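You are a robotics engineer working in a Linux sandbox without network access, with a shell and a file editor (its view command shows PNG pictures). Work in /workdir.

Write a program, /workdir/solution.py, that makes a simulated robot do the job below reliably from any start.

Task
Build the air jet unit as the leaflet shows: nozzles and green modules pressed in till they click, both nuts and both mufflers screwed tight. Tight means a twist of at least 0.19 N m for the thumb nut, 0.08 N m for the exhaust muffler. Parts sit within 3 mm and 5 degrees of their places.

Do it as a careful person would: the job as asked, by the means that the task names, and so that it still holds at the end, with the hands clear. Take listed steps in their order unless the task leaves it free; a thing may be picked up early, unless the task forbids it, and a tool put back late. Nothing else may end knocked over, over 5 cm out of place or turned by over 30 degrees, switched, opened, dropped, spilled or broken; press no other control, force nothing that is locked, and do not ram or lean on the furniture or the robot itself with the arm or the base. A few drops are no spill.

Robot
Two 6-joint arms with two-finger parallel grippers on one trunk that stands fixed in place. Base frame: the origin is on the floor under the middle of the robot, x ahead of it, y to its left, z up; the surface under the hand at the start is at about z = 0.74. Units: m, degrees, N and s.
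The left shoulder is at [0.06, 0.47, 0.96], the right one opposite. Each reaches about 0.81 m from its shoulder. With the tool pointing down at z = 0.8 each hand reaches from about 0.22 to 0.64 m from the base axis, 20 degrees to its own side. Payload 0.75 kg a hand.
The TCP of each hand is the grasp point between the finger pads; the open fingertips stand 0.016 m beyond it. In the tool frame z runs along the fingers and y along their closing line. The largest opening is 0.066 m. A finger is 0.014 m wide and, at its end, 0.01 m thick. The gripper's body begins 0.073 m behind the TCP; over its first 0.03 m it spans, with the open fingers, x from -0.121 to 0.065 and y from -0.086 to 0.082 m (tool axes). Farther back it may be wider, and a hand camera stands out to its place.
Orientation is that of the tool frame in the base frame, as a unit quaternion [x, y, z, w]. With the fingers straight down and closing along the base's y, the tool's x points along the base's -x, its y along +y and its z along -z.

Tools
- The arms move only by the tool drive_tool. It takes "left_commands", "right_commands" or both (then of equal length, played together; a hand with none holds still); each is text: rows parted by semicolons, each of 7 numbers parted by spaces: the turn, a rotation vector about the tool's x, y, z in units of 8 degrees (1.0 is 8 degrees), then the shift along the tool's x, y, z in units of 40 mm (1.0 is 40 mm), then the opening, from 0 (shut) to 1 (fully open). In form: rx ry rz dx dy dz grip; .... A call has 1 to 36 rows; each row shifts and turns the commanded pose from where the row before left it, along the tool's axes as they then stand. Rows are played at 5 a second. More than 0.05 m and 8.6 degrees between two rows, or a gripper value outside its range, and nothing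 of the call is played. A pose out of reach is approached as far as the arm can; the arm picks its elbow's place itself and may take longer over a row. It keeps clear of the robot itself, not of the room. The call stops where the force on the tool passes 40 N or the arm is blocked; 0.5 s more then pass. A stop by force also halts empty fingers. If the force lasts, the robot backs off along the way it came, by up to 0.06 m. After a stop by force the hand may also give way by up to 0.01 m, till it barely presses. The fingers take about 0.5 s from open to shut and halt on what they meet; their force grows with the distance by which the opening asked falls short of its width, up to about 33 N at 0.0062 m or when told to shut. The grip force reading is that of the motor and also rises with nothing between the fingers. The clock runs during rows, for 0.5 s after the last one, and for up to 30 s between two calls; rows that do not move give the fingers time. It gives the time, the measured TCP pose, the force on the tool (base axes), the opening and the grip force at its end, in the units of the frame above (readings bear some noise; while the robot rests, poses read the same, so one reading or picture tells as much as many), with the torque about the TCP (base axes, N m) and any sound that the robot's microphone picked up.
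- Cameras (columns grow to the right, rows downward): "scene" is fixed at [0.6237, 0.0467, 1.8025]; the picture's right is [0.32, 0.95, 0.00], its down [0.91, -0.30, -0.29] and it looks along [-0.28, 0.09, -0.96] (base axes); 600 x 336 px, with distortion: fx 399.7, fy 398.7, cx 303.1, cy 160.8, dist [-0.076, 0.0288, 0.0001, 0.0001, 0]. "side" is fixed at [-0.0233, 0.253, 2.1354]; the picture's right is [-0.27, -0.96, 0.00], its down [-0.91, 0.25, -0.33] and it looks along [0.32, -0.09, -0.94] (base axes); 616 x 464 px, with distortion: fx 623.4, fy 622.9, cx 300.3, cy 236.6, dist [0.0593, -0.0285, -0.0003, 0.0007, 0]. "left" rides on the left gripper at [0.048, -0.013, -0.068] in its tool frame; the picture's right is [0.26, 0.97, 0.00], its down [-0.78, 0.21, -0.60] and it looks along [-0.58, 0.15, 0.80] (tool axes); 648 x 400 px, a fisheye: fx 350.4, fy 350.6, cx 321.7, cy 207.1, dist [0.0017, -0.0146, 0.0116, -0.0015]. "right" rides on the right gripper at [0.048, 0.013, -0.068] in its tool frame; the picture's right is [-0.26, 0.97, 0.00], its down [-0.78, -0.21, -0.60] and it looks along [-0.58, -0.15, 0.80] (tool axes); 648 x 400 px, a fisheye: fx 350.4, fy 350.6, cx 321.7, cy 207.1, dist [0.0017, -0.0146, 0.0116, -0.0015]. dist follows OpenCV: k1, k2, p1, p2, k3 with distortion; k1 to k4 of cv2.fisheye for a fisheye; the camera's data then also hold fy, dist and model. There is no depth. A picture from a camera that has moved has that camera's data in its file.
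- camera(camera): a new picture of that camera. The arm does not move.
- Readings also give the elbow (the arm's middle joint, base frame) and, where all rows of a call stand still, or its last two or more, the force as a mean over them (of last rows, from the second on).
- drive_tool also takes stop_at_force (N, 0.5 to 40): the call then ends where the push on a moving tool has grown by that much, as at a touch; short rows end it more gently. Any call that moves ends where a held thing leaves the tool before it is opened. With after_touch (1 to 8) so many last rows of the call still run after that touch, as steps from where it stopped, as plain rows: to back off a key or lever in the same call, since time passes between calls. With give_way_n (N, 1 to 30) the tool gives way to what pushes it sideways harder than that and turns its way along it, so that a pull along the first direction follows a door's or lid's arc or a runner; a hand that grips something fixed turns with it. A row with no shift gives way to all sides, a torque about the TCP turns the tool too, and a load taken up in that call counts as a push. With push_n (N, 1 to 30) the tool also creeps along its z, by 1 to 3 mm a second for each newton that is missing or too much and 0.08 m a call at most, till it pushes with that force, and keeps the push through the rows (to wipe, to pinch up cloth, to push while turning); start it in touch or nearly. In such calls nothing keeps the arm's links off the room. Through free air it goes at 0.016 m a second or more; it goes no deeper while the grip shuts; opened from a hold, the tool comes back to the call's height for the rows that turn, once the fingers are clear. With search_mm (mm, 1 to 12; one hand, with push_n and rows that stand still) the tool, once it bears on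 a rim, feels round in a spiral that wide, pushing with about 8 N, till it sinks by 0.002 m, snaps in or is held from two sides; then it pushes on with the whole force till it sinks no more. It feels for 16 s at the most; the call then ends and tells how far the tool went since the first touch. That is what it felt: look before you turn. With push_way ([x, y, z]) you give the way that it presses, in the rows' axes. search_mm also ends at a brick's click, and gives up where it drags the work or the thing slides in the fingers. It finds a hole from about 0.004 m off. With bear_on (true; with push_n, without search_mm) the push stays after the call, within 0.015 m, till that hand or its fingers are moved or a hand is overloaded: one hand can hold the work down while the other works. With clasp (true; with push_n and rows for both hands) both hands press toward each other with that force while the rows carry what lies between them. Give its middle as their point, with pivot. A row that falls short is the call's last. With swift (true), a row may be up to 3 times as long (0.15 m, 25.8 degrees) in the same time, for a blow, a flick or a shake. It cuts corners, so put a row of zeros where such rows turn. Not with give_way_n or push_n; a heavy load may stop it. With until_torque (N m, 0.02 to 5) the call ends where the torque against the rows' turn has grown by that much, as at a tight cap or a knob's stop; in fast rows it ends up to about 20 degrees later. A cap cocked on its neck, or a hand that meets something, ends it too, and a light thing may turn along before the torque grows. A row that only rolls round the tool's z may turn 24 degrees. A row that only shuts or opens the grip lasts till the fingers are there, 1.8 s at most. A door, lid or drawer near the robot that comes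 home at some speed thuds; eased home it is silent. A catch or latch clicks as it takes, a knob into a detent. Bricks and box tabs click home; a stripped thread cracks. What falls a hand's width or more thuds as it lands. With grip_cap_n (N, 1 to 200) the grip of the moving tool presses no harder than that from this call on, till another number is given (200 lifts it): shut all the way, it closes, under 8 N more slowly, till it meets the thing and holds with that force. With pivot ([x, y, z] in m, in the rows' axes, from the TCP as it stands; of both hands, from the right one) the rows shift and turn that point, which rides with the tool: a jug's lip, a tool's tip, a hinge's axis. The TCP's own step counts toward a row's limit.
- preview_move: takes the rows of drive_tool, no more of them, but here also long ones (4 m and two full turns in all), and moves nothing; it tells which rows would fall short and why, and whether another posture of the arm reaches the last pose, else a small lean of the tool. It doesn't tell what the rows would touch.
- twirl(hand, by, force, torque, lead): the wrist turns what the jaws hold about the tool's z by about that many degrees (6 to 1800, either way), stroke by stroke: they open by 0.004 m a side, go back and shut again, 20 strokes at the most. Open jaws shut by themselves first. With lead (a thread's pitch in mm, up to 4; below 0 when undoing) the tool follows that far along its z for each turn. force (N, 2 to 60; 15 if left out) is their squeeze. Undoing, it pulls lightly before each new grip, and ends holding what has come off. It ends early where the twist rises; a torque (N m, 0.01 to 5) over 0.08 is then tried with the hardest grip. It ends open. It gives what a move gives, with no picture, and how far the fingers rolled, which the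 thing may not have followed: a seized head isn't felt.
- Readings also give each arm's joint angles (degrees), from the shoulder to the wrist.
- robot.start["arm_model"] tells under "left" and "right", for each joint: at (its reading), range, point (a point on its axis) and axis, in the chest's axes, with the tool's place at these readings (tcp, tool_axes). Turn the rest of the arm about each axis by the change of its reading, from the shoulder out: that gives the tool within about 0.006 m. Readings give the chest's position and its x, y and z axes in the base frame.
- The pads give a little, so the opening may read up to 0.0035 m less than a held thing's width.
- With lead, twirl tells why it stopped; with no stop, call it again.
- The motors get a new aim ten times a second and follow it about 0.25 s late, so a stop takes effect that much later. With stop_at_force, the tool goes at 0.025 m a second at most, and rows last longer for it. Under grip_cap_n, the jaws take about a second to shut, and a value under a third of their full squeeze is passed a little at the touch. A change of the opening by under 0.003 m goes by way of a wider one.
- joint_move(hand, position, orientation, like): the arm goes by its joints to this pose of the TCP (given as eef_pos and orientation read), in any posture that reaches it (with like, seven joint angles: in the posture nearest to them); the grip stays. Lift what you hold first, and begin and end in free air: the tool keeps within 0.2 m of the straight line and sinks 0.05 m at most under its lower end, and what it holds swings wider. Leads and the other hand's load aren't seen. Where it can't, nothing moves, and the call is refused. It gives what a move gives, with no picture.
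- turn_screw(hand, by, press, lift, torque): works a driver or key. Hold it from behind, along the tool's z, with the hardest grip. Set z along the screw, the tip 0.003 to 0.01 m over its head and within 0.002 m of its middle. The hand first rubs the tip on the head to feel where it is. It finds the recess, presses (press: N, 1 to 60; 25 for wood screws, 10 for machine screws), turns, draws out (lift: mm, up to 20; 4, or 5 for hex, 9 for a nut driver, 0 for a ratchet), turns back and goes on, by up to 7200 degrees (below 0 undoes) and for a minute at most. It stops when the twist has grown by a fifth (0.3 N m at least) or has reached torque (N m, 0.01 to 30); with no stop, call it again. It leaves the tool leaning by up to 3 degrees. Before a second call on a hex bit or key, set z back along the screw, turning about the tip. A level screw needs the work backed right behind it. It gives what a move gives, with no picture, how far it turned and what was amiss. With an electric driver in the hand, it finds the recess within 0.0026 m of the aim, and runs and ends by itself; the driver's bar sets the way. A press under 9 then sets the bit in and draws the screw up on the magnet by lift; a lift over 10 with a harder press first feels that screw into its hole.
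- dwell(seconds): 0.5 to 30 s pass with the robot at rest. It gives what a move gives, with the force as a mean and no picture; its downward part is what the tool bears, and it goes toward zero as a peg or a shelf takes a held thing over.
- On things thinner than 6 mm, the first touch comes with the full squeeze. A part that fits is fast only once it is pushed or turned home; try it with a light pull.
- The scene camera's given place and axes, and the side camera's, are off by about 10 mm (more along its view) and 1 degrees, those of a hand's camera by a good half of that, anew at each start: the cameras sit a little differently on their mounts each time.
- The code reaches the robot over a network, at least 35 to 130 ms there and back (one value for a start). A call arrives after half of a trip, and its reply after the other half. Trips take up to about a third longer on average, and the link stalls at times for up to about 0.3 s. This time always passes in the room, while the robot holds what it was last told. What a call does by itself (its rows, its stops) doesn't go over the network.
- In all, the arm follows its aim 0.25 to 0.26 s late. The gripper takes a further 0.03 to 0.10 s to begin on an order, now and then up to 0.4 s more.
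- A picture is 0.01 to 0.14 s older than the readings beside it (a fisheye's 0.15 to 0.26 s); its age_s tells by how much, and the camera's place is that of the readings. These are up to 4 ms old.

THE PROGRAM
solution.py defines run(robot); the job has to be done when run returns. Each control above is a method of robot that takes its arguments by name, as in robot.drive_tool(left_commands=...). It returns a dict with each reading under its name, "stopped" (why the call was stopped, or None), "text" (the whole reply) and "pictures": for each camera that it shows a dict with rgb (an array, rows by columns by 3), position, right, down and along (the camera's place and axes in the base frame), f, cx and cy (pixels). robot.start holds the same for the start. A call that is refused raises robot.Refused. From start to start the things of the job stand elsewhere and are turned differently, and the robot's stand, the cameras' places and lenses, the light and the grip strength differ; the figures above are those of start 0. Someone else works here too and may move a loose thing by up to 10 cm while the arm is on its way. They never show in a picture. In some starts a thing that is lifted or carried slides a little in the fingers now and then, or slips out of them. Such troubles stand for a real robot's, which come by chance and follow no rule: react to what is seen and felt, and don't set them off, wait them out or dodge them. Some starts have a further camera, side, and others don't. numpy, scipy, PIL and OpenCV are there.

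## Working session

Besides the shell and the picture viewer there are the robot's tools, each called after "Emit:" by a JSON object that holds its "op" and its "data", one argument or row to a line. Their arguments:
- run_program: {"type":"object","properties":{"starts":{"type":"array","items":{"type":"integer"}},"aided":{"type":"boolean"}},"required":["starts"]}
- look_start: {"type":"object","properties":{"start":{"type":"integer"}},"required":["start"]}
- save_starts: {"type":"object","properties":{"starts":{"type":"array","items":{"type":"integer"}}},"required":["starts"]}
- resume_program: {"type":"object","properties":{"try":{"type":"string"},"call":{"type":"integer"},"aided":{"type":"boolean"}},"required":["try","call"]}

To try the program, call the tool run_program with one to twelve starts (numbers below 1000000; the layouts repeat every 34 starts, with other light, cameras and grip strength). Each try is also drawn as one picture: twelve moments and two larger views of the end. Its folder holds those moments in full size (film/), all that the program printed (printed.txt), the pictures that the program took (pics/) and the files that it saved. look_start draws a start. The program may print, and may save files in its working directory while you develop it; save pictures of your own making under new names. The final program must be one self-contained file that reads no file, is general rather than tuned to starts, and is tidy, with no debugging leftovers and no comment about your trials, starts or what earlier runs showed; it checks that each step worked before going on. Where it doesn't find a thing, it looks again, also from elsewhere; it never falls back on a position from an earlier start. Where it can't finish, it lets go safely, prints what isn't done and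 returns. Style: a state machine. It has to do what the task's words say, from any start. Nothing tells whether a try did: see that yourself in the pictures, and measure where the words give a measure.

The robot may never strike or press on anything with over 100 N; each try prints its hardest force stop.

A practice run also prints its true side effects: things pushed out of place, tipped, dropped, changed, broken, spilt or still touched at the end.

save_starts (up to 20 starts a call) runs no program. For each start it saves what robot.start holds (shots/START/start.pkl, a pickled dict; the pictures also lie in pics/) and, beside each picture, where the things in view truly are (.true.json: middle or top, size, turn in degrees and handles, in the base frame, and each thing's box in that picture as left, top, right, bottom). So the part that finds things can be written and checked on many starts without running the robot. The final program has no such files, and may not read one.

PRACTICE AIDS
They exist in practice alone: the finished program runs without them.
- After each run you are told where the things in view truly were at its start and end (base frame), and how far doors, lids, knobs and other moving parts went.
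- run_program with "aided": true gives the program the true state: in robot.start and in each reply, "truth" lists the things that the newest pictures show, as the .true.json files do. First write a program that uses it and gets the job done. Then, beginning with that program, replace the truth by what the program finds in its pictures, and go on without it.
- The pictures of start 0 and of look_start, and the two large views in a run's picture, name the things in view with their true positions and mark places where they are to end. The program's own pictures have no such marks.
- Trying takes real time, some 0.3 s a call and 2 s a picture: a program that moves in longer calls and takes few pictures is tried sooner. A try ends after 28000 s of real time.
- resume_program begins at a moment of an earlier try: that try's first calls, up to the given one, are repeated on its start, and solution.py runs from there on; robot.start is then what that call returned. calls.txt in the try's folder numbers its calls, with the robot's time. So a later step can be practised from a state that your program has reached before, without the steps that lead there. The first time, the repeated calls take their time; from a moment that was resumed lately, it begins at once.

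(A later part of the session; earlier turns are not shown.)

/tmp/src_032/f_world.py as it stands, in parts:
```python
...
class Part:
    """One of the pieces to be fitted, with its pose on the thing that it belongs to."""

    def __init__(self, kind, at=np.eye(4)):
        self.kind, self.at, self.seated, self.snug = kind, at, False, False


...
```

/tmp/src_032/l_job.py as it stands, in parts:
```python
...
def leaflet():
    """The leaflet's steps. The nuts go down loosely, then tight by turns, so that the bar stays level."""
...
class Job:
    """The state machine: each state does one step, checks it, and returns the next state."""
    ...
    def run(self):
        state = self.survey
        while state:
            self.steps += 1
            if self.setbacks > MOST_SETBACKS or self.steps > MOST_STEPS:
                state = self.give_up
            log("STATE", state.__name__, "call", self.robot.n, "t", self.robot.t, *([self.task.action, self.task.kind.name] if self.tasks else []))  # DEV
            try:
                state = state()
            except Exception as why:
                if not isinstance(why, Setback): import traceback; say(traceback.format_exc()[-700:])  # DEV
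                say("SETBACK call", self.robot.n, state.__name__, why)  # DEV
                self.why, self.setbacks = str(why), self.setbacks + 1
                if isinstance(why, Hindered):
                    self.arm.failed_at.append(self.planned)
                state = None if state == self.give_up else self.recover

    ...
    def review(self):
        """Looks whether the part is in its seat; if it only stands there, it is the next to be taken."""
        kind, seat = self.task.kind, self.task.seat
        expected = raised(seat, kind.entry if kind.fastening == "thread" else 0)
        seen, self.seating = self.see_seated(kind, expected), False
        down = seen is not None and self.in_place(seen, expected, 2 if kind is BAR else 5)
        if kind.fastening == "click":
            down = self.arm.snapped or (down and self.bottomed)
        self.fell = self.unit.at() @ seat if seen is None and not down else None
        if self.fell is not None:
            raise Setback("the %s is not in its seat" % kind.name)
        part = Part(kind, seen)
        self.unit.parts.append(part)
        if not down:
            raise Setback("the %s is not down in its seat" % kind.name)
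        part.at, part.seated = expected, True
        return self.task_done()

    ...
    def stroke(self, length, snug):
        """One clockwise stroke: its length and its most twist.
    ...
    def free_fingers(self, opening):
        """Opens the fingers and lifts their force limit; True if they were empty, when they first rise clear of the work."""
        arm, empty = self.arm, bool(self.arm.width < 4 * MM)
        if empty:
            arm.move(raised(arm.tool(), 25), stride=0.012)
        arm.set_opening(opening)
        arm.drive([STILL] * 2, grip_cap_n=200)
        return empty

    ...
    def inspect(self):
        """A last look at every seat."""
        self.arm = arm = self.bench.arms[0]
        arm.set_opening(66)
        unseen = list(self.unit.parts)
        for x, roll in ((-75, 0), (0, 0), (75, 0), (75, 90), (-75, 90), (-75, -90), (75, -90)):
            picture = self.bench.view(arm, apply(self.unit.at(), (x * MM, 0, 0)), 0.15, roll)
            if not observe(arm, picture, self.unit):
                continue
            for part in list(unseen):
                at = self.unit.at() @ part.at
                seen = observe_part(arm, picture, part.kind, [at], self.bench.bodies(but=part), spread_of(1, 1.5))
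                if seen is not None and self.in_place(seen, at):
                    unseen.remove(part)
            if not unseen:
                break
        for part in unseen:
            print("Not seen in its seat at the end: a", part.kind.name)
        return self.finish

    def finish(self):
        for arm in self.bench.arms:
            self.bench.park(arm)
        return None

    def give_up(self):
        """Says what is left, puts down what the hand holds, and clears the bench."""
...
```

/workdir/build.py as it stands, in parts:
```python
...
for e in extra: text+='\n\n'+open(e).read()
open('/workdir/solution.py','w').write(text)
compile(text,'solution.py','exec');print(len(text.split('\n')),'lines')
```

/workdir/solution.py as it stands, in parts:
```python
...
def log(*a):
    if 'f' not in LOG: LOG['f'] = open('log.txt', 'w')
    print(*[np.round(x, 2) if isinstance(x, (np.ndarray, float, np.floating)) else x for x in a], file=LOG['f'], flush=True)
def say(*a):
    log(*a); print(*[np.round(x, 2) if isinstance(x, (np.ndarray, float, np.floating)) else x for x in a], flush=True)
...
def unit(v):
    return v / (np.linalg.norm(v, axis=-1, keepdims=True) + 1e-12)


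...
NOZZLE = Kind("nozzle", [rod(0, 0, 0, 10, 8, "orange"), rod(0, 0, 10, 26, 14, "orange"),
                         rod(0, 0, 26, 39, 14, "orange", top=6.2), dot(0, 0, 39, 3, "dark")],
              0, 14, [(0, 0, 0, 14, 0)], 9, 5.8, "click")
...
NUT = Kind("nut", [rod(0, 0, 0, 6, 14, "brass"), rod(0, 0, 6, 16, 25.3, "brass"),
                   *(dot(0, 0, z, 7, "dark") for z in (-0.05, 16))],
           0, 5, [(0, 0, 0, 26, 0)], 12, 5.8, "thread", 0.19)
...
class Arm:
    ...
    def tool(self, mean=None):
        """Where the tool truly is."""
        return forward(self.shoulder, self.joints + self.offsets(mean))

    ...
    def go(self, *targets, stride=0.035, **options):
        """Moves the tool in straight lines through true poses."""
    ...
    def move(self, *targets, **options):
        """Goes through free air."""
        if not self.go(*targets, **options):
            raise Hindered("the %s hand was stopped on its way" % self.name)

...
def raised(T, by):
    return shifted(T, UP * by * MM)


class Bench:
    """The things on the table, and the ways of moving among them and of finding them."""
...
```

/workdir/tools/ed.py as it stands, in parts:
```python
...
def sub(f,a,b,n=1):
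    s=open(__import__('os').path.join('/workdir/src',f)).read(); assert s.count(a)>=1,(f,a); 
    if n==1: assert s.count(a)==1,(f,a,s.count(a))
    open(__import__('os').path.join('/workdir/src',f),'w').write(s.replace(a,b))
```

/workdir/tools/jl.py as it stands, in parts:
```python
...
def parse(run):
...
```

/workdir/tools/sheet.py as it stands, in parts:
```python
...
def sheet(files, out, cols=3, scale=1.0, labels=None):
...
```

```bash
cd /workdir && ls runs/032_start215 | grep -v "^o[0-9]" ; sed -n '868,870p' runs/032_start215/calls.txt | cut -c1-400; cat runs/032_start215/printed.txt | head; grep -n "snug" src/*.py
```

```text
bench.pkl
calls.txt
film
film.png
log.txt
pics
printed.txt
solution.py
868 1469.8 s drive_tool
869 1470.6 s joint_move
870 1471.7 s drive_tool
SETBACK call 1033 sink the muffler did not go into its seat
END calls 1330 t 2193.9 pics 193 left 0
src/f_world.py:59:        self.kind, self.at, self.seated, self.snug = kind, at, False, False
src/l_job.py:532:    def stroke(self, length, snug):
src/l_job.py:535:        It goes slowly on a snug part or once the twist rises, and ends where the fingers slip.
src/l_job.py:539:        limits, done, most, creep, slips = SCREWING[kind.name], 0, 0.0, 12 * snug, 0
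src/l_job.py:575:            done, most = self.stroke(last - first, part.snug)
src/l_job.py:579:            part.at, part.snug = raised(seat, height), part.snug or firm > 0
```

```bash
cd /workdir && python3 - <<'E'
import sys; sys.path.insert(0,'tools')
from ed import sub
sub('f_world.py','''    """One of the pieces to be fitted, with its pose on the thing that it belongs to."""
''','''    """One of the pieces to be fitted, with its pose on the thing that it belongs to, and how it was fastened."""
''')
sub('f_world.py','''        self.kind, self.at, self.seated, self.snug = kind, at, False, False
''','''        self.kind, self.at, self.seated, self.clicked, self.twist = kind, at, False, False, 0.0
''')
sub('l_job.py','''self.stroke(last - first, part.snug)''','''self.stroke(last - first, snug=part.twist > limits.firm)''')
sub('l_job.py','''            part.at, part.snug = raised(seat, height), part.snug or firm > 0
''','''            part.at, part.twist = raised(seat, height), max(part.twist, most)
''')
sub('l_job.py','''        part.at, part.seated = expected, True
''','''        part.at, part.seated, part.clicked = expected, True, kind.fastening == "click" and self.arm.snapped
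''')
sub('l_job.py','''        if empty:
            arm.move(raised(arm.tool(), 25), stride=0.012)
''','''        clear = raised(arm.tool(), 25)
        # The robot cuts short the first move after it has lost what it held.
        if empty and not arm.go(clear, stride=0.012):
            arm.move(clear, stride=0.012)
''')
sub('l_job.py','''                say("SETBACK call", self.robot.n, state.__name__, why)  # DEV
''','''                log("SETBACK call", self.robot.n, state.__name__, why)  # DEV
                print("Setback in step %s: %s." % (state.__name__, why))
''')
sub('l_job.py','''            print("Not seen in its seat at the end: a", part.kind.name)
        return self.finish
''','''            print("Not seen in its seat at the end: a", part.kind.name)
        return self.report

    def report(self):
        parts = self.unit.parts
        twists = ", ".join("%s %.2f" % (part.kind.name, part.twist) for part in parts if part.twist)
        print("Fitted %d parts and heard %d clicks. Twists (N m): %s." % (len(parts), sum(part.clicked for part in parts), twists))
        return self.finish
''')
sub('l_job.py','''        print("Fitted %d parts and heard %d clicks. Twists (N m): %s." % (len(parts), sum(part.clicked for part in parts), twists))
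''','''        clicks = sum(part.clicked for part in parts)
        print("Fitted %d parts and heard %d clicks. Twists (N m): %s." % (len(parts), clicks, twists))
''')
E
python3 build.py --final && grep -n "DEV\|log(\|say(\|Spy\|pickle\|open(" solution.py; awk 'length>130 {print FNR": "length}' solution.py; cat > /tmp/t.py <<'E'
import sys; sys.path.insert(0,'/workdir')
import solution as S, types, builtins, ast
from solution import *
j=Job.__new__(Job); j.unit=types.SimpleNamespace(parts=[Part(NUT),Part(NOZZLE)]); j.unit.parts[0].twist=.33; j.unit.parts[1].clicked=True
print(j.report())
# names that are read but defined nowhere
t=ast.parse(open('/workdir/solution.py').read())
st={n.id for n in ast.walk(t) if isinstance(n,ast.Name) and isinstance(n.ctx,ast.Store)}|{a.arg for a in ast.walk(t) if isinstance(a,ast.arg)}|{n.name for n in ast.walk(t) if isinstance(n,(ast.FunctionDef,ast.ClassDef,ast.ExceptHandler))}
print({n.id for n in ast.walk(t) if isinstance(n,ast.Name)}-st-set(dir(S))-set(dir(builtins)))
E
python3 /tmp/t.py; sed -n '/^class Job/,/^    def task_done/p' solution.py; tail -32 solution.py; head -20 solution.py
```

```text
2415 lines
1050:    rough = cv2.morphologyEx(np.log(soft.mean(-1)), cv2.MORPH_GRADIENT, disc(0.004))
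1053:    tint = np.log(soft[..., 0] / soft[..., 2])
Fitted 2 parts and heard 1 clicks. Twists (N m): nut 0.33.
<bound method Job.finish of <solution.Job object at 0x7f8a020101a0>>
set()
class Job:
    """The state machine: each state does one step, checks it, and returns the next state."""

    def __init__(self, robot):
        self.robot, self.bench, self.tasks = robot, Bench(robot), leaflet()
        self.unit = Thing(self.bench.belief, MANIFOLD, [])
        self.tray = Thing(self.bench.belief, TRAY, [Part(kind, at) for kind, at in TRAY_SEATS])
        self.ready, self.why, self.setbacks, self.steps = False, "it makes no headway", 0, 0
        self.arm, self.cleared, self.origin = self.bench.arms[0], [], flat(0.45, 0.1, TABLE)
        self.thing = self.part = self.grasp = self.twin = self.place = self.hauling = None
        self.lost, self.fell, self.seating, self.bottomed, self.planned = None, None, False, False, np.eye(4)

    def run(self):
        state = self.survey
        while state:
            self.steps += 1
            if self.setbacks > MOST_SETBACKS or self.steps > MOST_STEPS:
                state = self.give_up
            try:
                state = state()
            except Exception as why:
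                print("Setback in step %s: %s." % (state.__name__, why))
                self.why, self.setbacks = str(why), self.setbacks + 1
                if isinstance(why, Hindered):
                    self.arm.failed_at.append(self.planned)
                state = None if state == self.give_up else self.recover

    @property
    def task(self):
        return self.tasks[0]

    def task_done(self):
                if seen is not None and self.in_place(seen, at):
                    unseen.remove(part)
            if not unseen:
                break
        for part in unseen:
            print("Not seen in its seat at the end: a", part.kind.name)
        return self.report

    def report(self):
        parts = self.unit.parts
        twists = ", ".join("%s %.2f" % (part.kind.name, part.twist) for part in parts if part.twist)
        clicks = sum(part.clicked for part in parts)
        print("Fitted %d parts and heard %d clicks. Twists (N m): %s." % (len(parts), clicks, twists))
        return self.finish

    def finish(self):
        for arm in self.bench.arms:
            self.bench.park(arm)
        return None

    def give_up(self):
        """Says what is left, puts down what the hand holds, and clears the bench."""
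        print("Stopped, since %s. Not done: %s." % (self.why, ", ".join("%s %s" % (t.action, t.kind.name) for t in self.tasks)))
        arm = self.arm
        if arm.load:
            arm.go(shifted(arm.tool(), UP * (TABLE - arm.load_at()[2, 3])), stride=0.005, stop_at_force=10)
            arm.open_to(self.grasp.across + 10)
        return self.finish() if arm.go(shifted(arm.tool(), UP * 0.06), stride=0.012) else None


def run(robot):
    Job(robot).run()
"""Builds the air jet unit: nozzles, valves, clamp bar, thumb nuts, driver modules, mufflers.

The parts are found by their colours and placed by laying their known shapes on the hand cameras' pictures.
The same fits tell the arms' joint errors. A part that the seating hand can't reach is passed on by way of the table.
"""
import itertools
import math
from collections import namedtuple

import cv2
import numpy as np
from scipy.spatial.transform import Rotation

MM = 1e-3
DEG = math.pi / 180
UP = np.array([0.0, 0.0, 1.0])
TABLE = 0.74


# ------------------------------------------------------------------ poses
```

```bash
cd /workdir && python3 - <<'E'
import sys; sys.path.insert(0,'tools')
from ed import sub
sub('l_job.py','''        self.robot, self.bench, self.tasks = robot, Bench(robot), leaflet()
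''','''        self.robot = robot  # DEV
        self.bench, self.tasks = Bench(robot), leaflet()
''')
E
python3 build.py --final && sed -n '/^class Job/,$p' solution.py | grep -n "self.robot"; python3 /tmp/t.py; cp solution.py /tmp/sol_033.py; rm -rf /tmp/src_033; cp -r src /tmp/src_033; python3 -c "print([s%34 for s in range(250,262)])"
```

```text
2415 lines
Fitted 2 parts and heard 1 clicks. Twists (N m): nut 0.33.
<bound method Job.finish of <solution.Job object at 0x7fe67c5a8050>>
set()
[12, 13, 14, 15, 16, 17, 18, 19, 20, 21, 22, 23]
```

Emit:
{"op": "run_program", "data": {
  "starts": [250,251,252,253,254,255,256,257,258,259,260,261]
}}

```text
start 250: the program ran to its end; ended at 1579 s after 941 calls; force stops 0; side effects: none; picture: runs/033_start250/film.png
truly, at the start (base frame, m): valve manifold middle [0.414, 0.16, 0.773], turned -90.0 degrees; solenoid valve middle [0.569, 0.12, 0.756], turned 177.0 degrees; solenoid valve middle [0.365, 0.385, 0.756], turned -86.0 degrees; solenoid valve middle [0.61, 0.311, 0.756], turned -1.0 degrees; solenoid valve middle [0.467, 0.386, 0.756], turned 16.0 degrees; clamp bar middle [0.617, 0.048, 0.745], turned 88.0 degrees; driver module middle [0.318, -0.036, 0.764], turned -82.0 degrees; air nozzle middle [0.372, -0.028, 0.763], turned -172.0 degrees; driver module middle [0.324, -0.082, 0.764], turned -82.0 degrees; air nozzle middle [0.379, -0.074, 0.763], turned -172.0 degrees; driver module middle [0.331, -0.127, 0.764], turned -82.0 degrees; air nozzle middle [0.386, -0.119, 0.763], turned -172.0 degrees; driver module middle [0.338, -0.173, 0.764], turned -82.0 degrees; air nozzle middle [0.392, -0.165, 0.763], turned -172.0 degrees; thumb nut middle [0.62, 0.208, 0.748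], turned 56.0 degrees; exhaust muffler middle [0.425, -0.044, 0.765], turned -172.0 degrees
truly, at the end (base frame, m): valve manifold middle [0.414, 0.16, 0.773], turned -90.0 degrees; solenoid valve middle [0.418, 0.097, 0.777], turned -90.0 degrees; solenoid valve middle [0.419, 0.223, 0.777], turned -90.0 degrees; solenoid valve middle [0.418, 0.139, 0.777], turned -90.0 degrees; solenoid valve middle [0.418, 0.181, 0.777], turned -90.0 degrees; clamp bar middle [0.431, 0.159, 0.79], turned 90.0 degrees; driver module middle [0.36, 0.223, 0.78], turned -90.0 degrees; air nozzle middle [0.474, 0.223, 0.783], turned 150.0 degrees; driver module middle [0.359, 0.181, 0.78], turned -90.0 degrees; air nozzle middle [0.474, 0.181, 0.782], turned -59.0 degrees; driver module middle [0.36, 0.139, 0.78], turned -90.0 degrees; air nozzle middle [0.475, 0.139, 0.782], turned 149.0 degrees; driver module middle [0.36, 0.097, 0.78], turned -91.0 degrees; air nozzle middle [0.475, 0.097, 0.782], turned -150.0 degrees; thumb nut middle [0.43, 0.265, 0.803], turned 159.0 degrees; exhaust muffler middle [0.367, 0.276, 0.781], turned 166.0 degrees
Setback in step approach: the nut is not where it was.
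Fitted 17 parts and heard 8 clicks. Twists (N m): nut 0.30, nut 0.48, muffler 0.27, muffler 0.30.

start 251: the program ran to its end; ended at 1956 s after 1112 calls; force stops 0; side effects: none; picture: runs/033_start251/film.png
truly, at the start (base frame, m): valve manifold middle [0.331, 0.143, 0.773], turned -94.0 degrees; solenoid valve middle [0.346, 0.366, 0.756], turned 79.0 degrees; solenoid valve middle [0.267, 0.481, 0.756], turned -86.0 degrees; solenoid valve middle [0.256, 0.391, 0.756], turned 37.0 degrees; solenoid valve middle [0.468, 0.052, 0.756], turned -69.0 degrees; clamp bar middle [0.5, 0.298, 0.745], turned 111.0 degrees; driver module middle [0.32, -0.092, 0.764], turned -80.0 degrees; air nozzle middle [0.374, -0.083, 0.763], turned -170.0 degrees; driver module middle [0.328, -0.138, 0.764], turned -80.0 degrees; air nozzle middle [0.382, -0.128, 0.763], turned -170.0 degrees; driver module middle [0.335, -0.183, 0.764], turned -80.0 degrees; air nozzle middle [0.39, -0.174, 0.763], turned -170.0 degrees; driver module middle [0.343, -0.228, 0.764], turned -80.0 degrees; air nozzle middle [0.397, -0.219, 0.763], turned -170.0 degrees; thumb nut middle [0.565, -0.099, 0.748], turned 148.0 degrees; exhaust muffler middle [0.427, -0.097, 0.765], turned -170.0 degrees
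truly, at the end (base frame, m): valve manifold middle [0.331, 0.143, 0.773], turned -95.0 degrees; solenoid valve middle [0.337, 0.163, 0.777], turned -94.0 degrees; solenoid valve middle [0.34, 0.205, 0.777], turned -95.0 degrees; solenoid valve middle [0.33, 0.08, 0.777], turned -97.0 degrees; solenoid valve middle [0.333, 0.121, 0.777], turned -94.0 degrees; clamp bar middle [0.347, 0.141, 0.79], turned 85.0 degrees; driver module middle [0.282, 0.21, 0.78], turned -95.0 degrees; air nozzle middle [0.396, 0.2, 0.783], turned 100.0 degrees; driver module middle [0.278, 0.168, 0.78], turned -95.0 degrees; air nozzle middle [0.392, 0.159, 0.782], turned 101.0 degrees; driver module middle [0.275, 0.126, 0.78], turned -95.0 degrees; air nozzle middle [0.389, 0.117, 0.782], turned 100.0 degrees; driver module middle [0.271, 0.084, 0.78], turned 85.0 degrees; air nozzle middle [0.385, 0.075, 0.783], turned 161.0 degrees; thumb nut middle [0.338, 0.037, 0.803], turned 94.0 degrees; exhaust muffler middle [0.294, 0.262, 0.781], turned -125.0 degrees
Setback in step review: the bar is not down in its seat.
Setback in step approach: the module is not where it was.
Fitted 17 parts and heard 8 clicks. Twists (N m): nut 0.34, nut 0.45, muffler 0.25, muffler 0.27.

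start 252: the program ran to its end; ended at 1708 s after 997 calls; force stops 0; side effects: none; picture: runs/033_start252/film.png
truly, at the start (base frame, m): valve manifold middle [0.333, 0.158, 0.773], turned -105.0 degrees; solenoid valve middle [0.502, 0.229, 0.756], turned -93.0 degrees; solenoid valve middle [0.36, 0.449, 0.756], turned -101.0 degrees; solenoid valve middle [0.454, 0.445, 0.756], turned 178.0 degrees; solenoid valve middle [0.385, 0.516, 0.756], turned -53.0 degrees; clamp bar middle [0.569, 0.292, 0.745], turned -94.0 degrees; driver module middle [0.328, -0.056, 0.764], turned -88.0 degrees; air nozzle middle [0.383, -0.053, 0.763], turned -178.0 degrees; driver module middle [0.33, -0.102, 0.764], turned -88.0 degrees; air nozzle middle [0.384, -0.099, 0.763], turned -178.0 degrees; driver module middle [0.331, -0.148, 0.764], turned -88.0 degrees; air nozzle middle [0.386, -0.145, 0.763], turned -178.0 degrees; driver module middle [0.333, -0.194, 0.764], turned -88.0 degrees; air nozzle middle [0.388, -0.191, 0.763], turned -178.0 degrees; thumb nut middle [0.483, 0.074, 0.748], turned 21.0 degrees; exhaust muffler middle [0.433, -0.074, 0.765], turned -178.0 degrees
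truly, at the end (base frame, m): valve manifold middle [0.332, 0.159, 0.773], turned -105.0 degrees; solenoid valve middle [0.32, 0.097, 0.777], turned -105.0 degrees; solenoid valve middle [0.353, 0.218, 0.777], turned -105.0 degrees; solenoid valve middle [0.341, 0.178, 0.777], turned -105.0 degrees; solenoid valve middle [0.331, 0.138, 0.777], turned -106.0 degrees; clamp bar middle [0.348, 0.154, 0.79], turned -105.0 degrees; driver module middle [0.296, 0.234, 0.78], turned -105.0 degrees; air nozzle middle [0.407, 0.204, 0.782], turned 150.0 degrees; driver module middle [0.285, 0.193, 0.78], turned -105.0 degrees; air nozzle middle [0.396, 0.163, 0.783], turned 135.0 degrees; driver module middle [0.274, 0.152, 0.78], turned -105.0 degrees; air nozzle middle [0.385, 0.123, 0.783], turned 134.0 degrees; driver module middle [0.263, 0.112, 0.78], turned 75.0 degrees; air nozzle middle [0.374, 0.082, 0.783], turned -149.0 degrees; thumb nut middle [0.375, 0.256, 0.803], turned 55.0 degrees; exhaust muffler middle [0.317, 0.283, 0.781], turned -75.0 degrees
Fitted 17 parts and heard 8 clicks. Twists (N m): nut 0.38, nut 0.46, muffler 0.28, muffler 0.26.

start 253: the program ran to its end; ended at 2048 s after 1203 calls; force stops 0; side effects: none; picture: runs/033_start253/film.png
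truly, at the start (base frame, m): valve manifold middle [0.464, 0.151, 0.773], turned -80.0 degrees; solenoid valve middle [0.376, 0.528, 0.756], turned -111.0 degrees; solenoid valve middle [0.653, 0.132, 0.756], turned -17.0 degrees; solenoid valve middle [0.623, 0.021, 0.756], turned 56.0 degrees; solenoid valve middle [0.539, 0.351, 0.756], turned 94.0 degrees; clamp bar middle [0.522, 0.462, 0.745], turned 5.0 degrees; driver module middle [0.36, -0.087, 0.764], turned -68.0 degrees; air nozzle middle [0.411, -0.066, 0.763], turned -158.0 degrees; driver module middle [0.378, -0.13, 0.764], turned -68.0 degrees; air nozzle middle [0.429, -0.109, 0.763], turned -158.0 degrees; driver module middle [0.395, -0.172, 0.764], turned -68.0 degrees; air nozzle middle [0.446, -0.151, 0.763], turned -158.0 degrees; driver module middle [0.413, -0.215, 0.764], turned -68.0 degrees; air nozzle middle [0.464, -0.194, 0.763], turned -158.0 degrees; thumb nut middle [0.601, 0.21, 0.748], turned 83.0 degrees; exhaust muffler middle [0.466, -0.068, 0.765], turned -158.0 degrees
truly, at the end (base frame, m): valve manifold middle [0.463, 0.152, 0.773], turned -81.0 degrees; solenoid valve middle [0.457, 0.215, 0.778], turned -81.0 degrees; solenoid valve middle [0.477, 0.09, 0.777], turned -81.0 degrees; solenoid valve middle [0.47, 0.132, 0.777], turned -80.0 degrees; solenoid valve middle [0.463, 0.173, 0.777], turned -81.0 degrees; clamp bar middle [0.478, 0.155, 0.791], turned -81.0 degrees; driver module middle [0.399, 0.206, 0.78], turned -81.0 degrees; air nozzle middle [0.512, 0.224, 0.783], turned -112.0 degrees; driver module middle [0.406, 0.164, 0.78], turned -81.0 degrees; air nozzle middle [0.519, 0.182, 0.783], turned 113.0 degrees; driver module middle [0.412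, 0.123, 0.78], turned -81.0 degrees; air nozzle middle [0.525, 0.141, 0.783], turned 98.0 degrees; driver module middle [0.419, 0.081, 0.78], turned 99.0 degrees; air nozzle middle [0.532, 0.099, 0.783], turned -159.0 degrees; thumb nut middle [0.462, 0.258, 0.803], turned -80.0 degrees; exhaust muffler middle [0.398, 0.259, 0.781], turned -111.0 degrees
Setback in step review: the bar is not down in its seat.
Fitted 17 parts and heard 8 clicks. Twists (N m): nut 0.43, nut 0.48, muffler 0.28, muffler 0.27.

start 254: the program ran to its end; ended at 1846 s after 1064 calls; force stops 0; side effects: none; picture: runs/033_start254/film.png
truly, at the start (base frame, m): valve manifold middle [0.346, 0.166, 0.773], turned -74.0 degrees; solenoid valve middle [0.528, 0.427, 0.756], turned 22.0 degrees; solenoid valve middle [0.44, 0.364, 0.756], turned 44.0 degrees; solenoid valve middle [0.513, 0.019, 0.756], turned -47.0 degrees; solenoid valve middle [0.332, 0.426, 0.756], turned -105.0 degrees; clamp bar middle [0.461, 0.529, 0.745], turned 175.0 degrees; driver module middle [0.282, -0.11, 0.764], turned -60.0 degrees; air nozzle middle [0.33, -0.083, 0.763], turned -150.0 degrees; driver module middle [0.305, -0.15, 0.764], turned -60.0 degrees; air nozzle middle [0.352, -0.123, 0.763], turned -150.0 degrees; driver module middle [0.328, -0.19, 0.764], turned -60.0 degrees; air nozzle middle [0.375, -0.163, 0.763], turned -150.0 degrees; driver module middle [0.35, -0.23, 0.764], turned -60.0 degrees; air nozzle middle [0.398, -0.203, 0.763], turned -150.0 degrees; thumb nut middle [0.519, 0.251, 0.748], turned 115.0 degrees; exhaust muffler middle [0.384, -0.078, 0.765], turned -150.0 degrees
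truly, at the end (base frame, m): valve manifold middle [0.346, 0.166, 0.773], turned -74.0 degrees; solenoid valve middle [0.356, 0.147, 0.777], turned -74.0 degrees; solenoid valve middle [0.345, 0.187, 0.777], turned -74.0 degrees; solenoid valve middle [0.367, 0.106, 0.777], turned -75.0 degrees; solenoid valve middle [0.333, 0.227, 0.777], turned -74.0 degrees; clamp bar middle [0.362, 0.17, 0.79], turned 106.0 degrees; driver module middle [0.276, 0.211, 0.78], turned 106.0 degrees; air nozzle middle [0.387, 0.243, 0.782], turned -29.0 degrees; driver module middle [0.287, 0.171, 0.78], turned -74.0 degrees; air nozzle middle [0.398, 0.202, 0.782], turned 89.0 degrees; driver module middle [0.299, 0.131, 0.78], turned -74.0 degrees; air nozzle middle [0.409, 0.162, 0.783], turned 90.0 degrees; driver module middle [0.311, 0.09, 0.78], turned 106.0 degrees; air nozzle middle [0.421, 0.121, 0.783], turned -166.0 degrees; thumb nut middle [0.333, 0.271, 0.803], turned -141.0 degrees; exhaust muffler middle [0.269, 0.265, 0.781], turned 121.0 degrees
Setback in step review: the module is not in its seat.
Fitted 17 parts and heard 8 clicks. Twists (N m): nut 0.31, nut 0.40, muffler 0.25, muffler 0.25.

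start 255: the program ran to its end; ended at 1639 s after 909 calls; force stops 0; side effects: none; picture: runs/033_start255/film.png
truly, at the start (base frame, m): valve manifold middle [0.34, 0.162, 0.773], turned 100.0 degrees; solenoid valve middle [0.369, 0.467, 0.756], turned 140.0 degrees; solenoid valve middle [0.458, 0.477, 0.756], turned 36.0 degrees; solenoid valve middle [0.295, 0.401, 0.756], turned -9.0 degrees; solenoid valve middle [0.481, 0.258, 0.756], turned -5.0 degrees; clamp bar middle [0.549, 0.27, 0.745], turned -90.0 degrees; driver module middle [0.273, -0.07, 0.764], turned -66.0 degrees; air nozzle middle [0.323, -0.047, 0.763], turned -156.0 degrees; driver module middle [0.292, -0.112, 0.764], turned -66.0 degrees; air nozzle middle [0.342, -0.089, 0.763], turned -156.0 degrees; driver module middle [0.31, -0.154, 0.764], turned -66.0 degrees; air nozzle middle [0.361, -0.132, 0.763], turned -156.0 degrees; driver module middle [0.329, -0.196, 0.764], turned -66.0 degrees; air nozzle middle [0.379, -0.174, 0.763], turned -156.0 degrees; thumb nut middle [0.475, 0.138, 0.748], turned 37.0 degrees; exhaust muffler middle [0.378, -0.048, 0.765], turned -156.0 degrees
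truly, at the end (base frame, m): valve manifold middle [0.339, 0.163, 0.773], turned 100.0 degrees; solenoid valve middle [0.339, 0.141, 0.777], turned 100.0 degrees; solenoid valve middle [0.332, 0.182, 0.777], turned 100.0 degrees; solenoid valve middle [0.347, 0.1, 0.777], turned 100.0 degrees; solenoid valve middle [0.325, 0.224, 0.777], turned 100.0 degrees; clamp bar middle [0.324, 0.159, 0.79], turned -80.0 degrees; driver module middle [0.405, 0.11, 0.78], turned -80.0 degrees; air nozzle middle [0.291, 0.09, 0.782], turned -80.0 degrees; driver module middle [0.398, 0.151, 0.78], turned -80.0 degrees; air nozzle middle [0.284, 0.132, 0.783], turned 144.0 degrees; driver module middle [0.391, 0.193, 0.78], turned -80.0 degrees; air nozzle middle [0.277, 0.173, 0.782], turned -50.0 degrees; driver module middle [0.383, 0.234, 0.78], turned -80.0 degrees; air nozzle middle [0.269, 0.214, 0.782], turned -19.0 degrees; thumb nut middle [0.342, 0.056, 0.803], turned 79.0 degrees; exhaust muffler middle [0.406, 0.057, 0.781], turned -153.0 degrees
Setback in step click: the nozzle did not go into its seat.
Setback in step align: the valve has left the fingers.
Setback in step review: the valve is not in its seat.
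Setback in step lift: the valve has left the fingers.
Fitted 17 parts and heard 8 clicks. Twists (N m): nut 0.36, nut 0.47, muffler 0.30, muffler 0.27.

start 256: the program ran to its end; ended at 1828 s after 1073 calls; force stops 0; side effects: none; picture: runs/033_start256/film.png
truly, at the start (base frame, m): valve manifold middle [0.408, 0.15, 0.773], turned -89.0 degrees; solenoid valve middle [0.542, 0.329, 0.756], turned -23.0 degrees; solenoid valve middle [0.497, 0.473, 0.756], turned -124.0 degrees; solenoid valve middle [0.545, 0.11, 0.756], turned 85.0 degrees; solenoid valve middle [0.647, 0.296, 0.756], turned 141.0 degrees; clamp bar middle [0.634, 0.134, 0.745], turned 73.0 degrees; driver module middle [0.407, -0.027, 0.764], turned -91.0 degrees; air nozzle middle [0.462, -0.028, 0.763], turned 179.0 degrees; driver module middle [0.406, -0.073, 0.764], turned -91.0 degrees; air nozzle middle [0.461, -0.074, 0.763], turned 179.0 degrees; driver module middle [0.406, -0.119, 0.764], turned -91.0 degrees; air nozzle middle [0.461, -0.12, 0.763], turned 179.0 degrees; driver module middle [0.405, -0.165, 0.764], turned -91.0 degrees; air nozzle middle [0.46, -0.166, 0.763], turned 179.0 degrees; thumb nut middle [0.573, -0.024, 0.748], turned -1.0 degrees; exhaust muffler middle [0.511, -0.051, 0.765], turned 179.0 degrees
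truly, at the end (base frame, m): valve manifold middle [0.407, 0.149, 0.773], turned -89.0 degrees; solenoid valve middle [0.412, 0.17, 0.777], turned -89.0 degrees; solenoid valve middle [0.411, 0.212, 0.777], turned -89.0 degrees; solenoid valve middle [0.412, 0.129, 0.777], turned -89.0 degrees; solenoid valve middle [0.413, 0.086, 0.777], turned -90.0 degrees; clamp bar middle [0.424, 0.15, 0.79], turned 90.0 degrees; driver module middle [0.352, 0.212, 0.78], turned -89.0 degrees; air nozzle middle [0.467, 0.213, 0.782], turned -165.0 degrees; driver module middle [0.353, 0.17, 0.78], turned -89.0 degrees; air nozzle middle [0.467, 0.171, 0.782], turned 15.0 degrees; driver module middle [0.353, 0.128, 0.78], turned -89.0 degrees; air nozzle middle [0.468, 0.129, 0.783], turned 30.0 degrees; driver module middle [0.354, 0.086, 0.78], turned 91.0 degrees; air nozzle middle [0.468, 0.087, 0.783], turned -105.0 degrees; thumb nut middle [0.425, 0.045, 0.803], turned -36.0 degrees; exhaust muffler middle [0.359, 0.265, 0.781], turned -130.0 degrees
Fitted 17 parts and heard 8 clicks. Twists (N m): nut 0.33, nut 0.49, muffler 0.25, muffler 0.25.

start 257: the program ran to its end; ended at 1799 s after 997 calls; force stops 0; side effects: none; picture: runs/033_start257/film.png
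truly, at the start (base frame, m): valve manifold middle [0.404, 0.169, 0.773], turned -65.0 degrees; solenoid valve middle [0.338, 0.406, 0.756], turned -52.0 degrees; solenoid valve middle [0.339, 0.514, 0.756], turned -88.0 degrees; solenoid valve middle [0.506, 0.503, 0.756], turned -50.0 degrees; solenoid valve middle [0.53, 0.417, 0.756], turned 68.0 degrees; clamp bar middle [0.58, 0.218, 0.745], turned 86.0 degrees; driver module middle [0.351, -0.057, 0.764], turned -97.0 degrees; air nozzle middle [0.405, -0.064, 0.763], turned 173.0 degrees; driver module middle [0.345, -0.102, 0.764], turned -97.0 degrees; air nozzle middle [0.4, -0.109, 0.763], turned 173.0 degrees; driver module middle [0.339, -0.148, 0.764], turned -97.0 degrees; air nozzle middle [0.394, -0.155, 0.763], turned 173.0 degrees; driver module middle [0.333, -0.193, 0.764], turned -97.0 degrees; air nozzle middle [0.388, -0.2, 0.763], turned 173.0 degrees; thumb nut middle [0.636, -0.09, 0.748], turned -156.0 degrees; exhaust muffler middle [0.452, -0.093, 0.765], turned 173.0 degrees
truly, at the end (base frame, m): valve manifold middle [0.404, 0.168, 0.773], turned -65.0 degrees; solenoid valve middle [0.399, 0.189, 0.777], turned -65.0 degrees; solenoid valve middle [0.381, 0.227, 0.777], turned -65.0 degrees; solenoid valve middle [0.416, 0.15, 0.777], turned -64.0 degrees; solenoid valve middle [0.434, 0.112, 0.777], turned -65.0 degrees; clamp bar middle [0.418, 0.175, 0.79], turned -65.0 degrees; driver module middle [0.328, 0.203, 0.78], turned -65.0 degrees; air nozzle middle [0.432, 0.251, 0.782], turned 116.0 degrees; driver module middle [0.344, 0.164, 0.78], turned -65.0 degrees; air nozzle middle [0.449, 0.212, 0.782], turned 69.0 degrees; driver module middle [0.363, 0.126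, 0.78], turned -66.0 degrees; air nozzle middle [0.467, 0.174, 0.782], turned 100.0 degrees; driver module middle [0.38, 0.088, 0.78], turned -65.0 degrees; air nozzle middle [0.485, 0.136, 0.782], turned 174.0 degrees; thumb nut middle [0.462, 0.08, 0.803], turned 90.0 degrees; exhaust muffler middle [0.312, 0.254, 0.781], turned -156.0 degrees
Setback in step approach: the nut is not where it was.
Fitted 17 parts and heard 8 clicks. Twists (N m): nut 0.36, nut 0.42, muffler 0.28, muffler 0.30.

start 258: the program ran to its end; ended at 1651 s after 919 calls; force stops 0; side effects: none; picture: runs/033_start258/film.png
truly, at the start (base frame, m): valve manifold middle [0.345, 0.143, 0.773], turned 86.0 degrees; solenoid valve middle [0.413, 0.533, 0.756], turned 21.0 degrees; solenoid valve middle [0.308, 0.363, 0.756], turned 150.0 degrees; solenoid valve middle [0.389, 0.35, 0.756], turned -40.0 degrees; solenoid valve middle [0.465, 0.464, 0.756], turned -1.0 degrees; clamp bar middle [0.523, 0.249, 0.745], turned -78.0 degrees; driver module middle [0.34, -0.043, 0.764], turned -93.0 degrees; air nozzle middle [0.395, -0.046, 0.763], turned 177.0 degrees; driver module middle [0.338, -0.089, 0.764], turned -93.0 degrees; air nozzle middle [0.393, -0.092, 0.763], turned 177.0 degrees; driver module middle [0.335, -0.135, 0.764], turned -93.0 degrees; air nozzle middle [0.39, -0.138, 0.763], turned 177.0 degrees; driver module middle [0.333, -0.181, 0.764], turned -93.0 degrees; air nozzle middle [0.388, -0.184, 0.763], turned 177.0 degrees; thumb nut middle [0.596, 0.236, 0.748], turned 69.0 degrees; exhaust muffler middle [0.444, -0.072, 0.765], turned 177.0 degrees
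truly, at the end (base frame, m): valve manifold middle [0.345, 0.142, 0.773], turned 86.0 degrees; solenoid valve middle [0.343, 0.163, 0.777], turned 86.0 degrees; solenoid valve middle [0.337, 0.079, 0.777], turned 86.0 degrees; solenoid valve middle [0.34, 0.121, 0.777], turned 86.0 degrees; solenoid valve middle [0.346, 0.205, 0.777], turned 86.0 degrees; clamp bar middle [0.329, 0.143, 0.79], turned -94.0 degrees; driver module middle [0.396, 0.076, 0.78], turned -94.0 degrees; air nozzle middle [0.281, 0.084, 0.782], turned -109.0 degrees; driver module middle [0.399, 0.117, 0.78], turned -94.0 degrees; air nozzle middle [0.284, 0.126, 0.783], turned 145.0 degrees; driver module middle [0.402, 0.159, 0.78], turned -94.0 degrees; air nozzle middle [0.287, 0.167, 0.783], turned -21.0 degrees; driver module middle [0.405, 0.201, 0.78], turned -94.0 degrees; air nozzle middle [0.289, 0.209, 0.783], turned 70.0 degrees; thumb nut middle [0.322, 0.039, 0.803], turned 60.0 degrees; exhaust muffler middle [0.384, 0.023, 0.781], turned 177.0 degrees
Fitted 17 parts and heard 8 clicks. Twists (N m): nut 0.41, nut 0.48, muffler 0.27, muffler 0.24.

start 259: the program ran to its end; ended at 1750 s after 959 calls; force stops 0; side effects: none; picture: runs/033_start259/film.png
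truly, at the start (base frame, m): valve manifold middle [0.398, 0.196, 0.773], turned -95.0 degrees; solenoid valve middle [0.398, 0.409, 0.756], turned -62.0 degrees; solenoid valve middle [0.502, 0.535, 0.756], turned -132.0 degrees; solenoid valve middle [0.596, 0.297, 0.756], turned 114.0 degrees; solenoid valve middle [0.599, 0.42, 0.756], turned -36.0 degrees; clamp bar middle [0.569, 0.122, 0.745], turned -113.0 degrees; driver module middle [0.346, 0.007, 0.764], turned -94.0 degrees; air nozzle middle [0.401, 0.003, 0.763], turned 176.0 degrees; driver module middle [0.343, -0.039, 0.764], turned -94.0 degrees; air nozzle middle [0.398, -0.043, 0.763], turned 176.0 degrees; driver module middle [0.34, -0.085, 0.764], turned -94.0 degrees; air nozzle middle [0.395, -0.089, 0.763], turned 176.0 degrees; driver module middle [0.336, -0.131, 0.764], turned -94.0 degrees; air nozzle middle [0.391, -0.135, 0.763], turned 176.0 degrees; thumb nut middle [0.44, -0.222, 0.748], turned -18.0 degrees; exhaust muffler middle [0.449, -0.024, 0.765], turned 176.0 degrees
truly, at the end (base frame, m): valve manifold middle [0.398, 0.196, 0.773], turned -95.0 degrees; solenoid valve middle [0.407, 0.259, 0.777], turned -95.0 degrees; solenoid valve middle [0.404, 0.217, 0.777], turned -95.0 degrees; solenoid valve middle [0.4, 0.175, 0.777], turned -95.0 degrees; solenoid valve middle [0.396, 0.133, 0.777], turned -95.0 degrees; clamp bar middle [0.414, 0.194, 0.79], turned -95.0 degrees; driver module middle [0.349, 0.264, 0.78], turned -95.0 degrees; air nozzle middle [0.463, 0.254, 0.783], turned -80.0 degrees; driver module middle [0.345, 0.222, 0.78], turned -95.0 degrees; air nozzle middle [0.459, 0.212, 0.783], turned -50.0 degrees; driver module middle [0.341, 0.18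, 0.78], turned -95.0 degrees; air nozzle middle [0.456, 0.17, 0.783], turned -4.0 degrees; driver module middle [0.338, 0.138, 0.78], turned 85.0 degrees; air nozzle middle [0.452, 0.129, 0.783], turned 99.0 degrees; thumb nut middle [0.423, 0.3, 0.803], turned 117.0 degrees; exhaust muffler middle [0.361, 0.316, 0.781], turned -110.0 degrees
Setback in step sink: the valve did not go into its seat.
Fitted 17 parts and heard 8 clicks. Twists (N m): nut 0.36, nut 0.43, muffler 0.31, muffler 0.27.

start 260: the program ran to its end; ended at 1824 s after 1176 calls; force stops 0; side effects: none; picture: runs/033_start260/film.png
truly, at the start (base frame, m): valve manifold middle [0.293, 0.192, 0.773], turned -92.0 degrees; solenoid valve middle [0.349, 0.431, 0.756], turned 49.0 degrees; solenoid valve middle [0.469, 0.553, 0.756], turned 163.0 degrees; solenoid valve middle [0.231, 0.431, 0.756], turned 14.0 degrees; solenoid valve middle [0.321, 0.511, 0.756], turned -135.0 degrees; clamp bar middle [0.451, 0.351, 0.745], turned -71.0 degrees; driver module middle [0.286, -0.009, 0.764], turned -102.0 degrees; air nozzle middle [0.34, -0.021, 0.763], turned 168.0 degrees; driver module middle [0.277, -0.055, 0.764], turned -102.0 degrees; air nozzle middle [0.331, -0.066, 0.763], turned 168.0 degrees; driver module middle [0.268, -0.1, 0.764], turned -102.0 degrees; air nozzle middle [0.322, -0.111, 0.763], turned 168.0 degrees; driver module middle [0.258, -0.145, 0.764], turned -102.0 degrees; air nozzle middle [0.312, -0.156, 0.763], turned 168.0 degrees; thumb nut middle [0.561, 0.286, 0.748], turned -44.0 degrees; exhaust muffler middle [0.385, -0.053, 0.765], turned 168.0 degrees
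truly, at the end (base frame, m): valve manifold middle [0.292, 0.192, 0.773], turned -92.0 degrees; solenoid valve middle [0.297, 0.212, 0.777], turned -92.0 degrees; solenoid valve middle [0.295, 0.171, 0.777], turned -93.0 degrees; solenoid valve middle [0.294, 0.129, 0.777], turned -93.0 degrees; solenoid valve middle [0.298, 0.255, 0.777], turned -92.0 degrees; clamp bar middle [0.308, 0.191, 0.79], turned -92.0 degrees; driver module middle [0.239, 0.257, 0.78], turned 88.0 degrees; air nozzle middle [0.354, 0.253, 0.782], turned 118.0 degrees; driver module middle [0.238, 0.215, 0.78], turned 88.0 degrees; air nozzle middle [0.352, 0.211, 0.783], turned 149.0 degrees; driver module middle [0.236, 0.173, 0.78], turned 88.0 degrees; air nozzle middle [0.351, 0.169, 0.782], turned -77.0 degrees; driver module middle [0.235, 0.131, 0.78], turned 88.0 degrees; air nozzle middle [0.349, 0.127, 0.783], turned 176.0 degrees; thumb nut middle [0.304, 0.086, 0.803], turned 164.0 degrees; exhaust muffler middle [0.248, 0.309, 0.781], turned 58.0 degrees
Setback in step sink: the muffler did not go into its seat.
Fitted 17 parts and heard 8 clicks. Twists (N m): nut 0.32, nut 0.42, muffler 0.31, muffler 0.26.

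start 261: the program ran to its end; ended at 1837 s after 1022 calls; force stops 0; side effects: none; picture: runs/033_start261/film.png
truly, at the start (base frame, m): valve manifold middle [0.378, 0.141, 0.773], turned -86.0 degrees; solenoid valve middle [0.313, 0.482, 0.756], turned -134.0 degrees; solenoid valve middle [0.516, 0.445, 0.756], turned 21.0 degrees; solenoid valve middle [0.533, 0.316, 0.756], turned 33.0 degrees; solenoid valve middle [0.444, 0.401, 0.756], turned 24.0 degrees; clamp bar middle [0.616, 0.029, 0.745], turned -71.0 degrees; driver module middle [0.384, -0.086, 0.764], turned -92.0 degrees; air nozzle middle [0.439, -0.088, 0.763], turned 178.0 degrees; driver module middle [0.382, -0.132, 0.764], turned -92.0 degrees; air nozzle middle [0.437, -0.134, 0.763], turned 178.0 degrees; driver module middle [0.381, -0.178, 0.764], turned -92.0 degrees; air nozzle middle [0.436, -0.18, 0.763], turned 178.0 degrees; driver module middle [0.379, -0.224, 0.764], turned -92.0 degrees; air nozzle middle [0.434, -0.226, 0.763], turned 178.0 degrees; thumb nut middle [0.635, 0.317, 0.748], turned 63.0 degrees; exhaust muffler middle [0.488, -0.113, 0.765], turned 178.0 degrees
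truly, at the end (base frame, m): valve manifold middle [0.375, 0.142, 0.773], turned -87.0 degrees; solenoid valve middle [0.376, 0.205, 0.777], turned -87.0 degrees; solenoid valve middle [0.38, 0.121, 0.777], turned -88.0 degrees; solenoid valve middle [0.382, 0.079, 0.777], turned -87.0 degrees; solenoid valve middle [0.378, 0.163, 0.777], turned -87.0 degrees; clamp bar middle [0.392, 0.142, 0.79], turned -87.0 degrees; driver module middle [0.318, 0.202, 0.78], turned -87.0 degrees; air nozzle middle [0.432, 0.208, 0.782], turned -109.0 degrees; driver module middle [0.32, 0.16, 0.78], turned -87.0 degrees; air nozzle middle [0.434, 0.166, 0.783], turned 92.0 degrees; driver module middle [0.322, 0.118, 0.78], turned -88.0 degrees; air nozzle middle [0.436, 0.124, 0.783], turned 92.0 degrees; driver module middle [0.324, 0.076, 0.78], turned -88.0 degrees; air nozzle middle [0.438, 0.082, 0.783], turned 152.0 degrees; thumb nut middle [0.386, 0.247, 0.803], turned 62.0 degrees; exhaust muffler middle [0.323, 0.256, 0.781], turned -147.0 degrees
Setback in step lift: the bar has left the fingers.
Fitted 17 parts and heard 8 clicks. Twists (N m): nut 0.38, nut 0.49, muffler 0.24, muffler 0.25.
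```

```bash
cd /workdir; ls runs/033_start253/pics | tail -8; ls runs/033_start253/film | tail -5; cat tools/sheet.py; python3 - <<'E'
import glob,os
from PIL import Image, ImageDraw
tiles=[]
for d in sorted(glob.glob('/workdir/runs/033_*')):
    ps=sorted(glob.glob(d+'/pics/*_left.png'),key=lambda p:int(os.path.basename(p).split('_')[0]))
    print(d,[os.path.basename(p) for p in ps[-5:]])
E
```

```text
983_left.json
983_left.png
986_left.json
986_left.png
992_left.json
992_left.png
997_right.json
997_right.png
07_979s.png
08_1214s.png
09_1492s.png
10_1742s.png
11_2048s.png
import cv2, numpy as np, sys
def sheet(files, out, cols=3, scale=1.0, labels=None):
    ims=[cv2.imread(f) if isinstance(f,str) else f for f in files]
    ims=[cv2.resize(i,None,fx=scale,fy=scale,interpolation=cv2.INTER_CUBIC if scale>1 else cv2.INTER_AREA) for i in ims]
    H=max(i.shape[0] for i in ims); W=max(i.shape[1] for i in ims)
    rows=(len(ims)+cols-1)//cols
    S=np.zeros((rows*H,cols*W,3),np.uint8)
    for k,i in enumerate(ims):
        r,c=divmod(k,cols); S[r*H:r*H+i.shape[0],c*W:c*W+i.shape[1]]=i
        l=labels[k] if labels else (files[k][-28:] if isinstance(files[k],str) else str(k))
        cv2.putText(S,l,(c*W+3,r*H+14),cv2.FONT_HERSHEY_SIMPLEX,0.45,(0,255,255),1,cv2.LINE_AA)
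    cv2.imwrite(out,S)
if __name__=='__main__':
    sheet(sys.argv[4:],sys.argv[1],int(sys.argv[2]),float(sys.argv[3]))
/workdir/runs/033_start250 ['986_left.png', '988_left.png', '991_left.png', '993_left.png', '996_left.png']
/workdir/runs/033_start251 ['1159_left.png', '1161_left.png', '1163_left.png', '1166_left.png', '1168_left.png']
/workdir/runs/033_start252 ['1047_left.png', '1049_left.png', '1051_left.png', '1054_left.png', '1056_left.png']
/workdir/runs/033_start253 ['1254_left.png', '1256_left.png', '1258_left.png', '1262_left.png', '1264_left.png']
/workdir/runs/033_start254 ['1112_left.png', '1115_left.png', '1117_left.png', '1120_left.png', '1122_left.png']
/workdir/runs/033_start255 ['929_left.png', '955_left.png', '958_left.png', '961_left.png', '963_left.png']
/workdir/runs/033_start256 ['1122_left.png', '1124_left.png', '1126_left.png', '1129_left.png', '1131_left.png']
/workdir/runs/033_start257 ['1045_left.png', '1047_left.png', '1049_left.png', '1052_left.png', '1054_left.png']
/workdir/runs/033_start258 ['958_left.png', '969_left.png', '972_left.png', '974_left.png', '976_left.png']
/workdir/runs/033_start259 ['1006_left.png', '1008_left.png', '1010_left.png', '1013_left.png', '1015_left.png']
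/workdir/runs/033_start260 ['1224_left.png', '1226_left.png', '1229_left.png', '1231_left.png', '1234_left.png']
/workdir/runs/033_start261 ['1070_left.png', '1072_left.png', '1074_left.png', '1077_left.png', '1079_left.png']
```

```bash
cd /workdir && cat > tools/ends.py <<'E'
import glob,os,sys
sys.path.insert(0,'/workdir/tools')
from sheet import sheet
ds=sorted(glob.glob('/workdir/runs/%s_*'%sys.argv[1]))
for h in range(0,len(ds),4):
    files,labels=[],[]
    for d in ds[h:h+4]:
        ps=sorted(glob.glob(d+'/pics/*_left.png'),key=lambda p:int(os.path.basename(p).split('_')[0]))
        files+=ps[-3:]; labels+=[d[-3:]+' '+os.path.basename(p) for p in ps[-3:]]
    sheet(files,'/tmp/ends%d.png'%(h//4),3,0.85,labels)
E
python3 tools/ends.py 033
```

```text
(no output)
```

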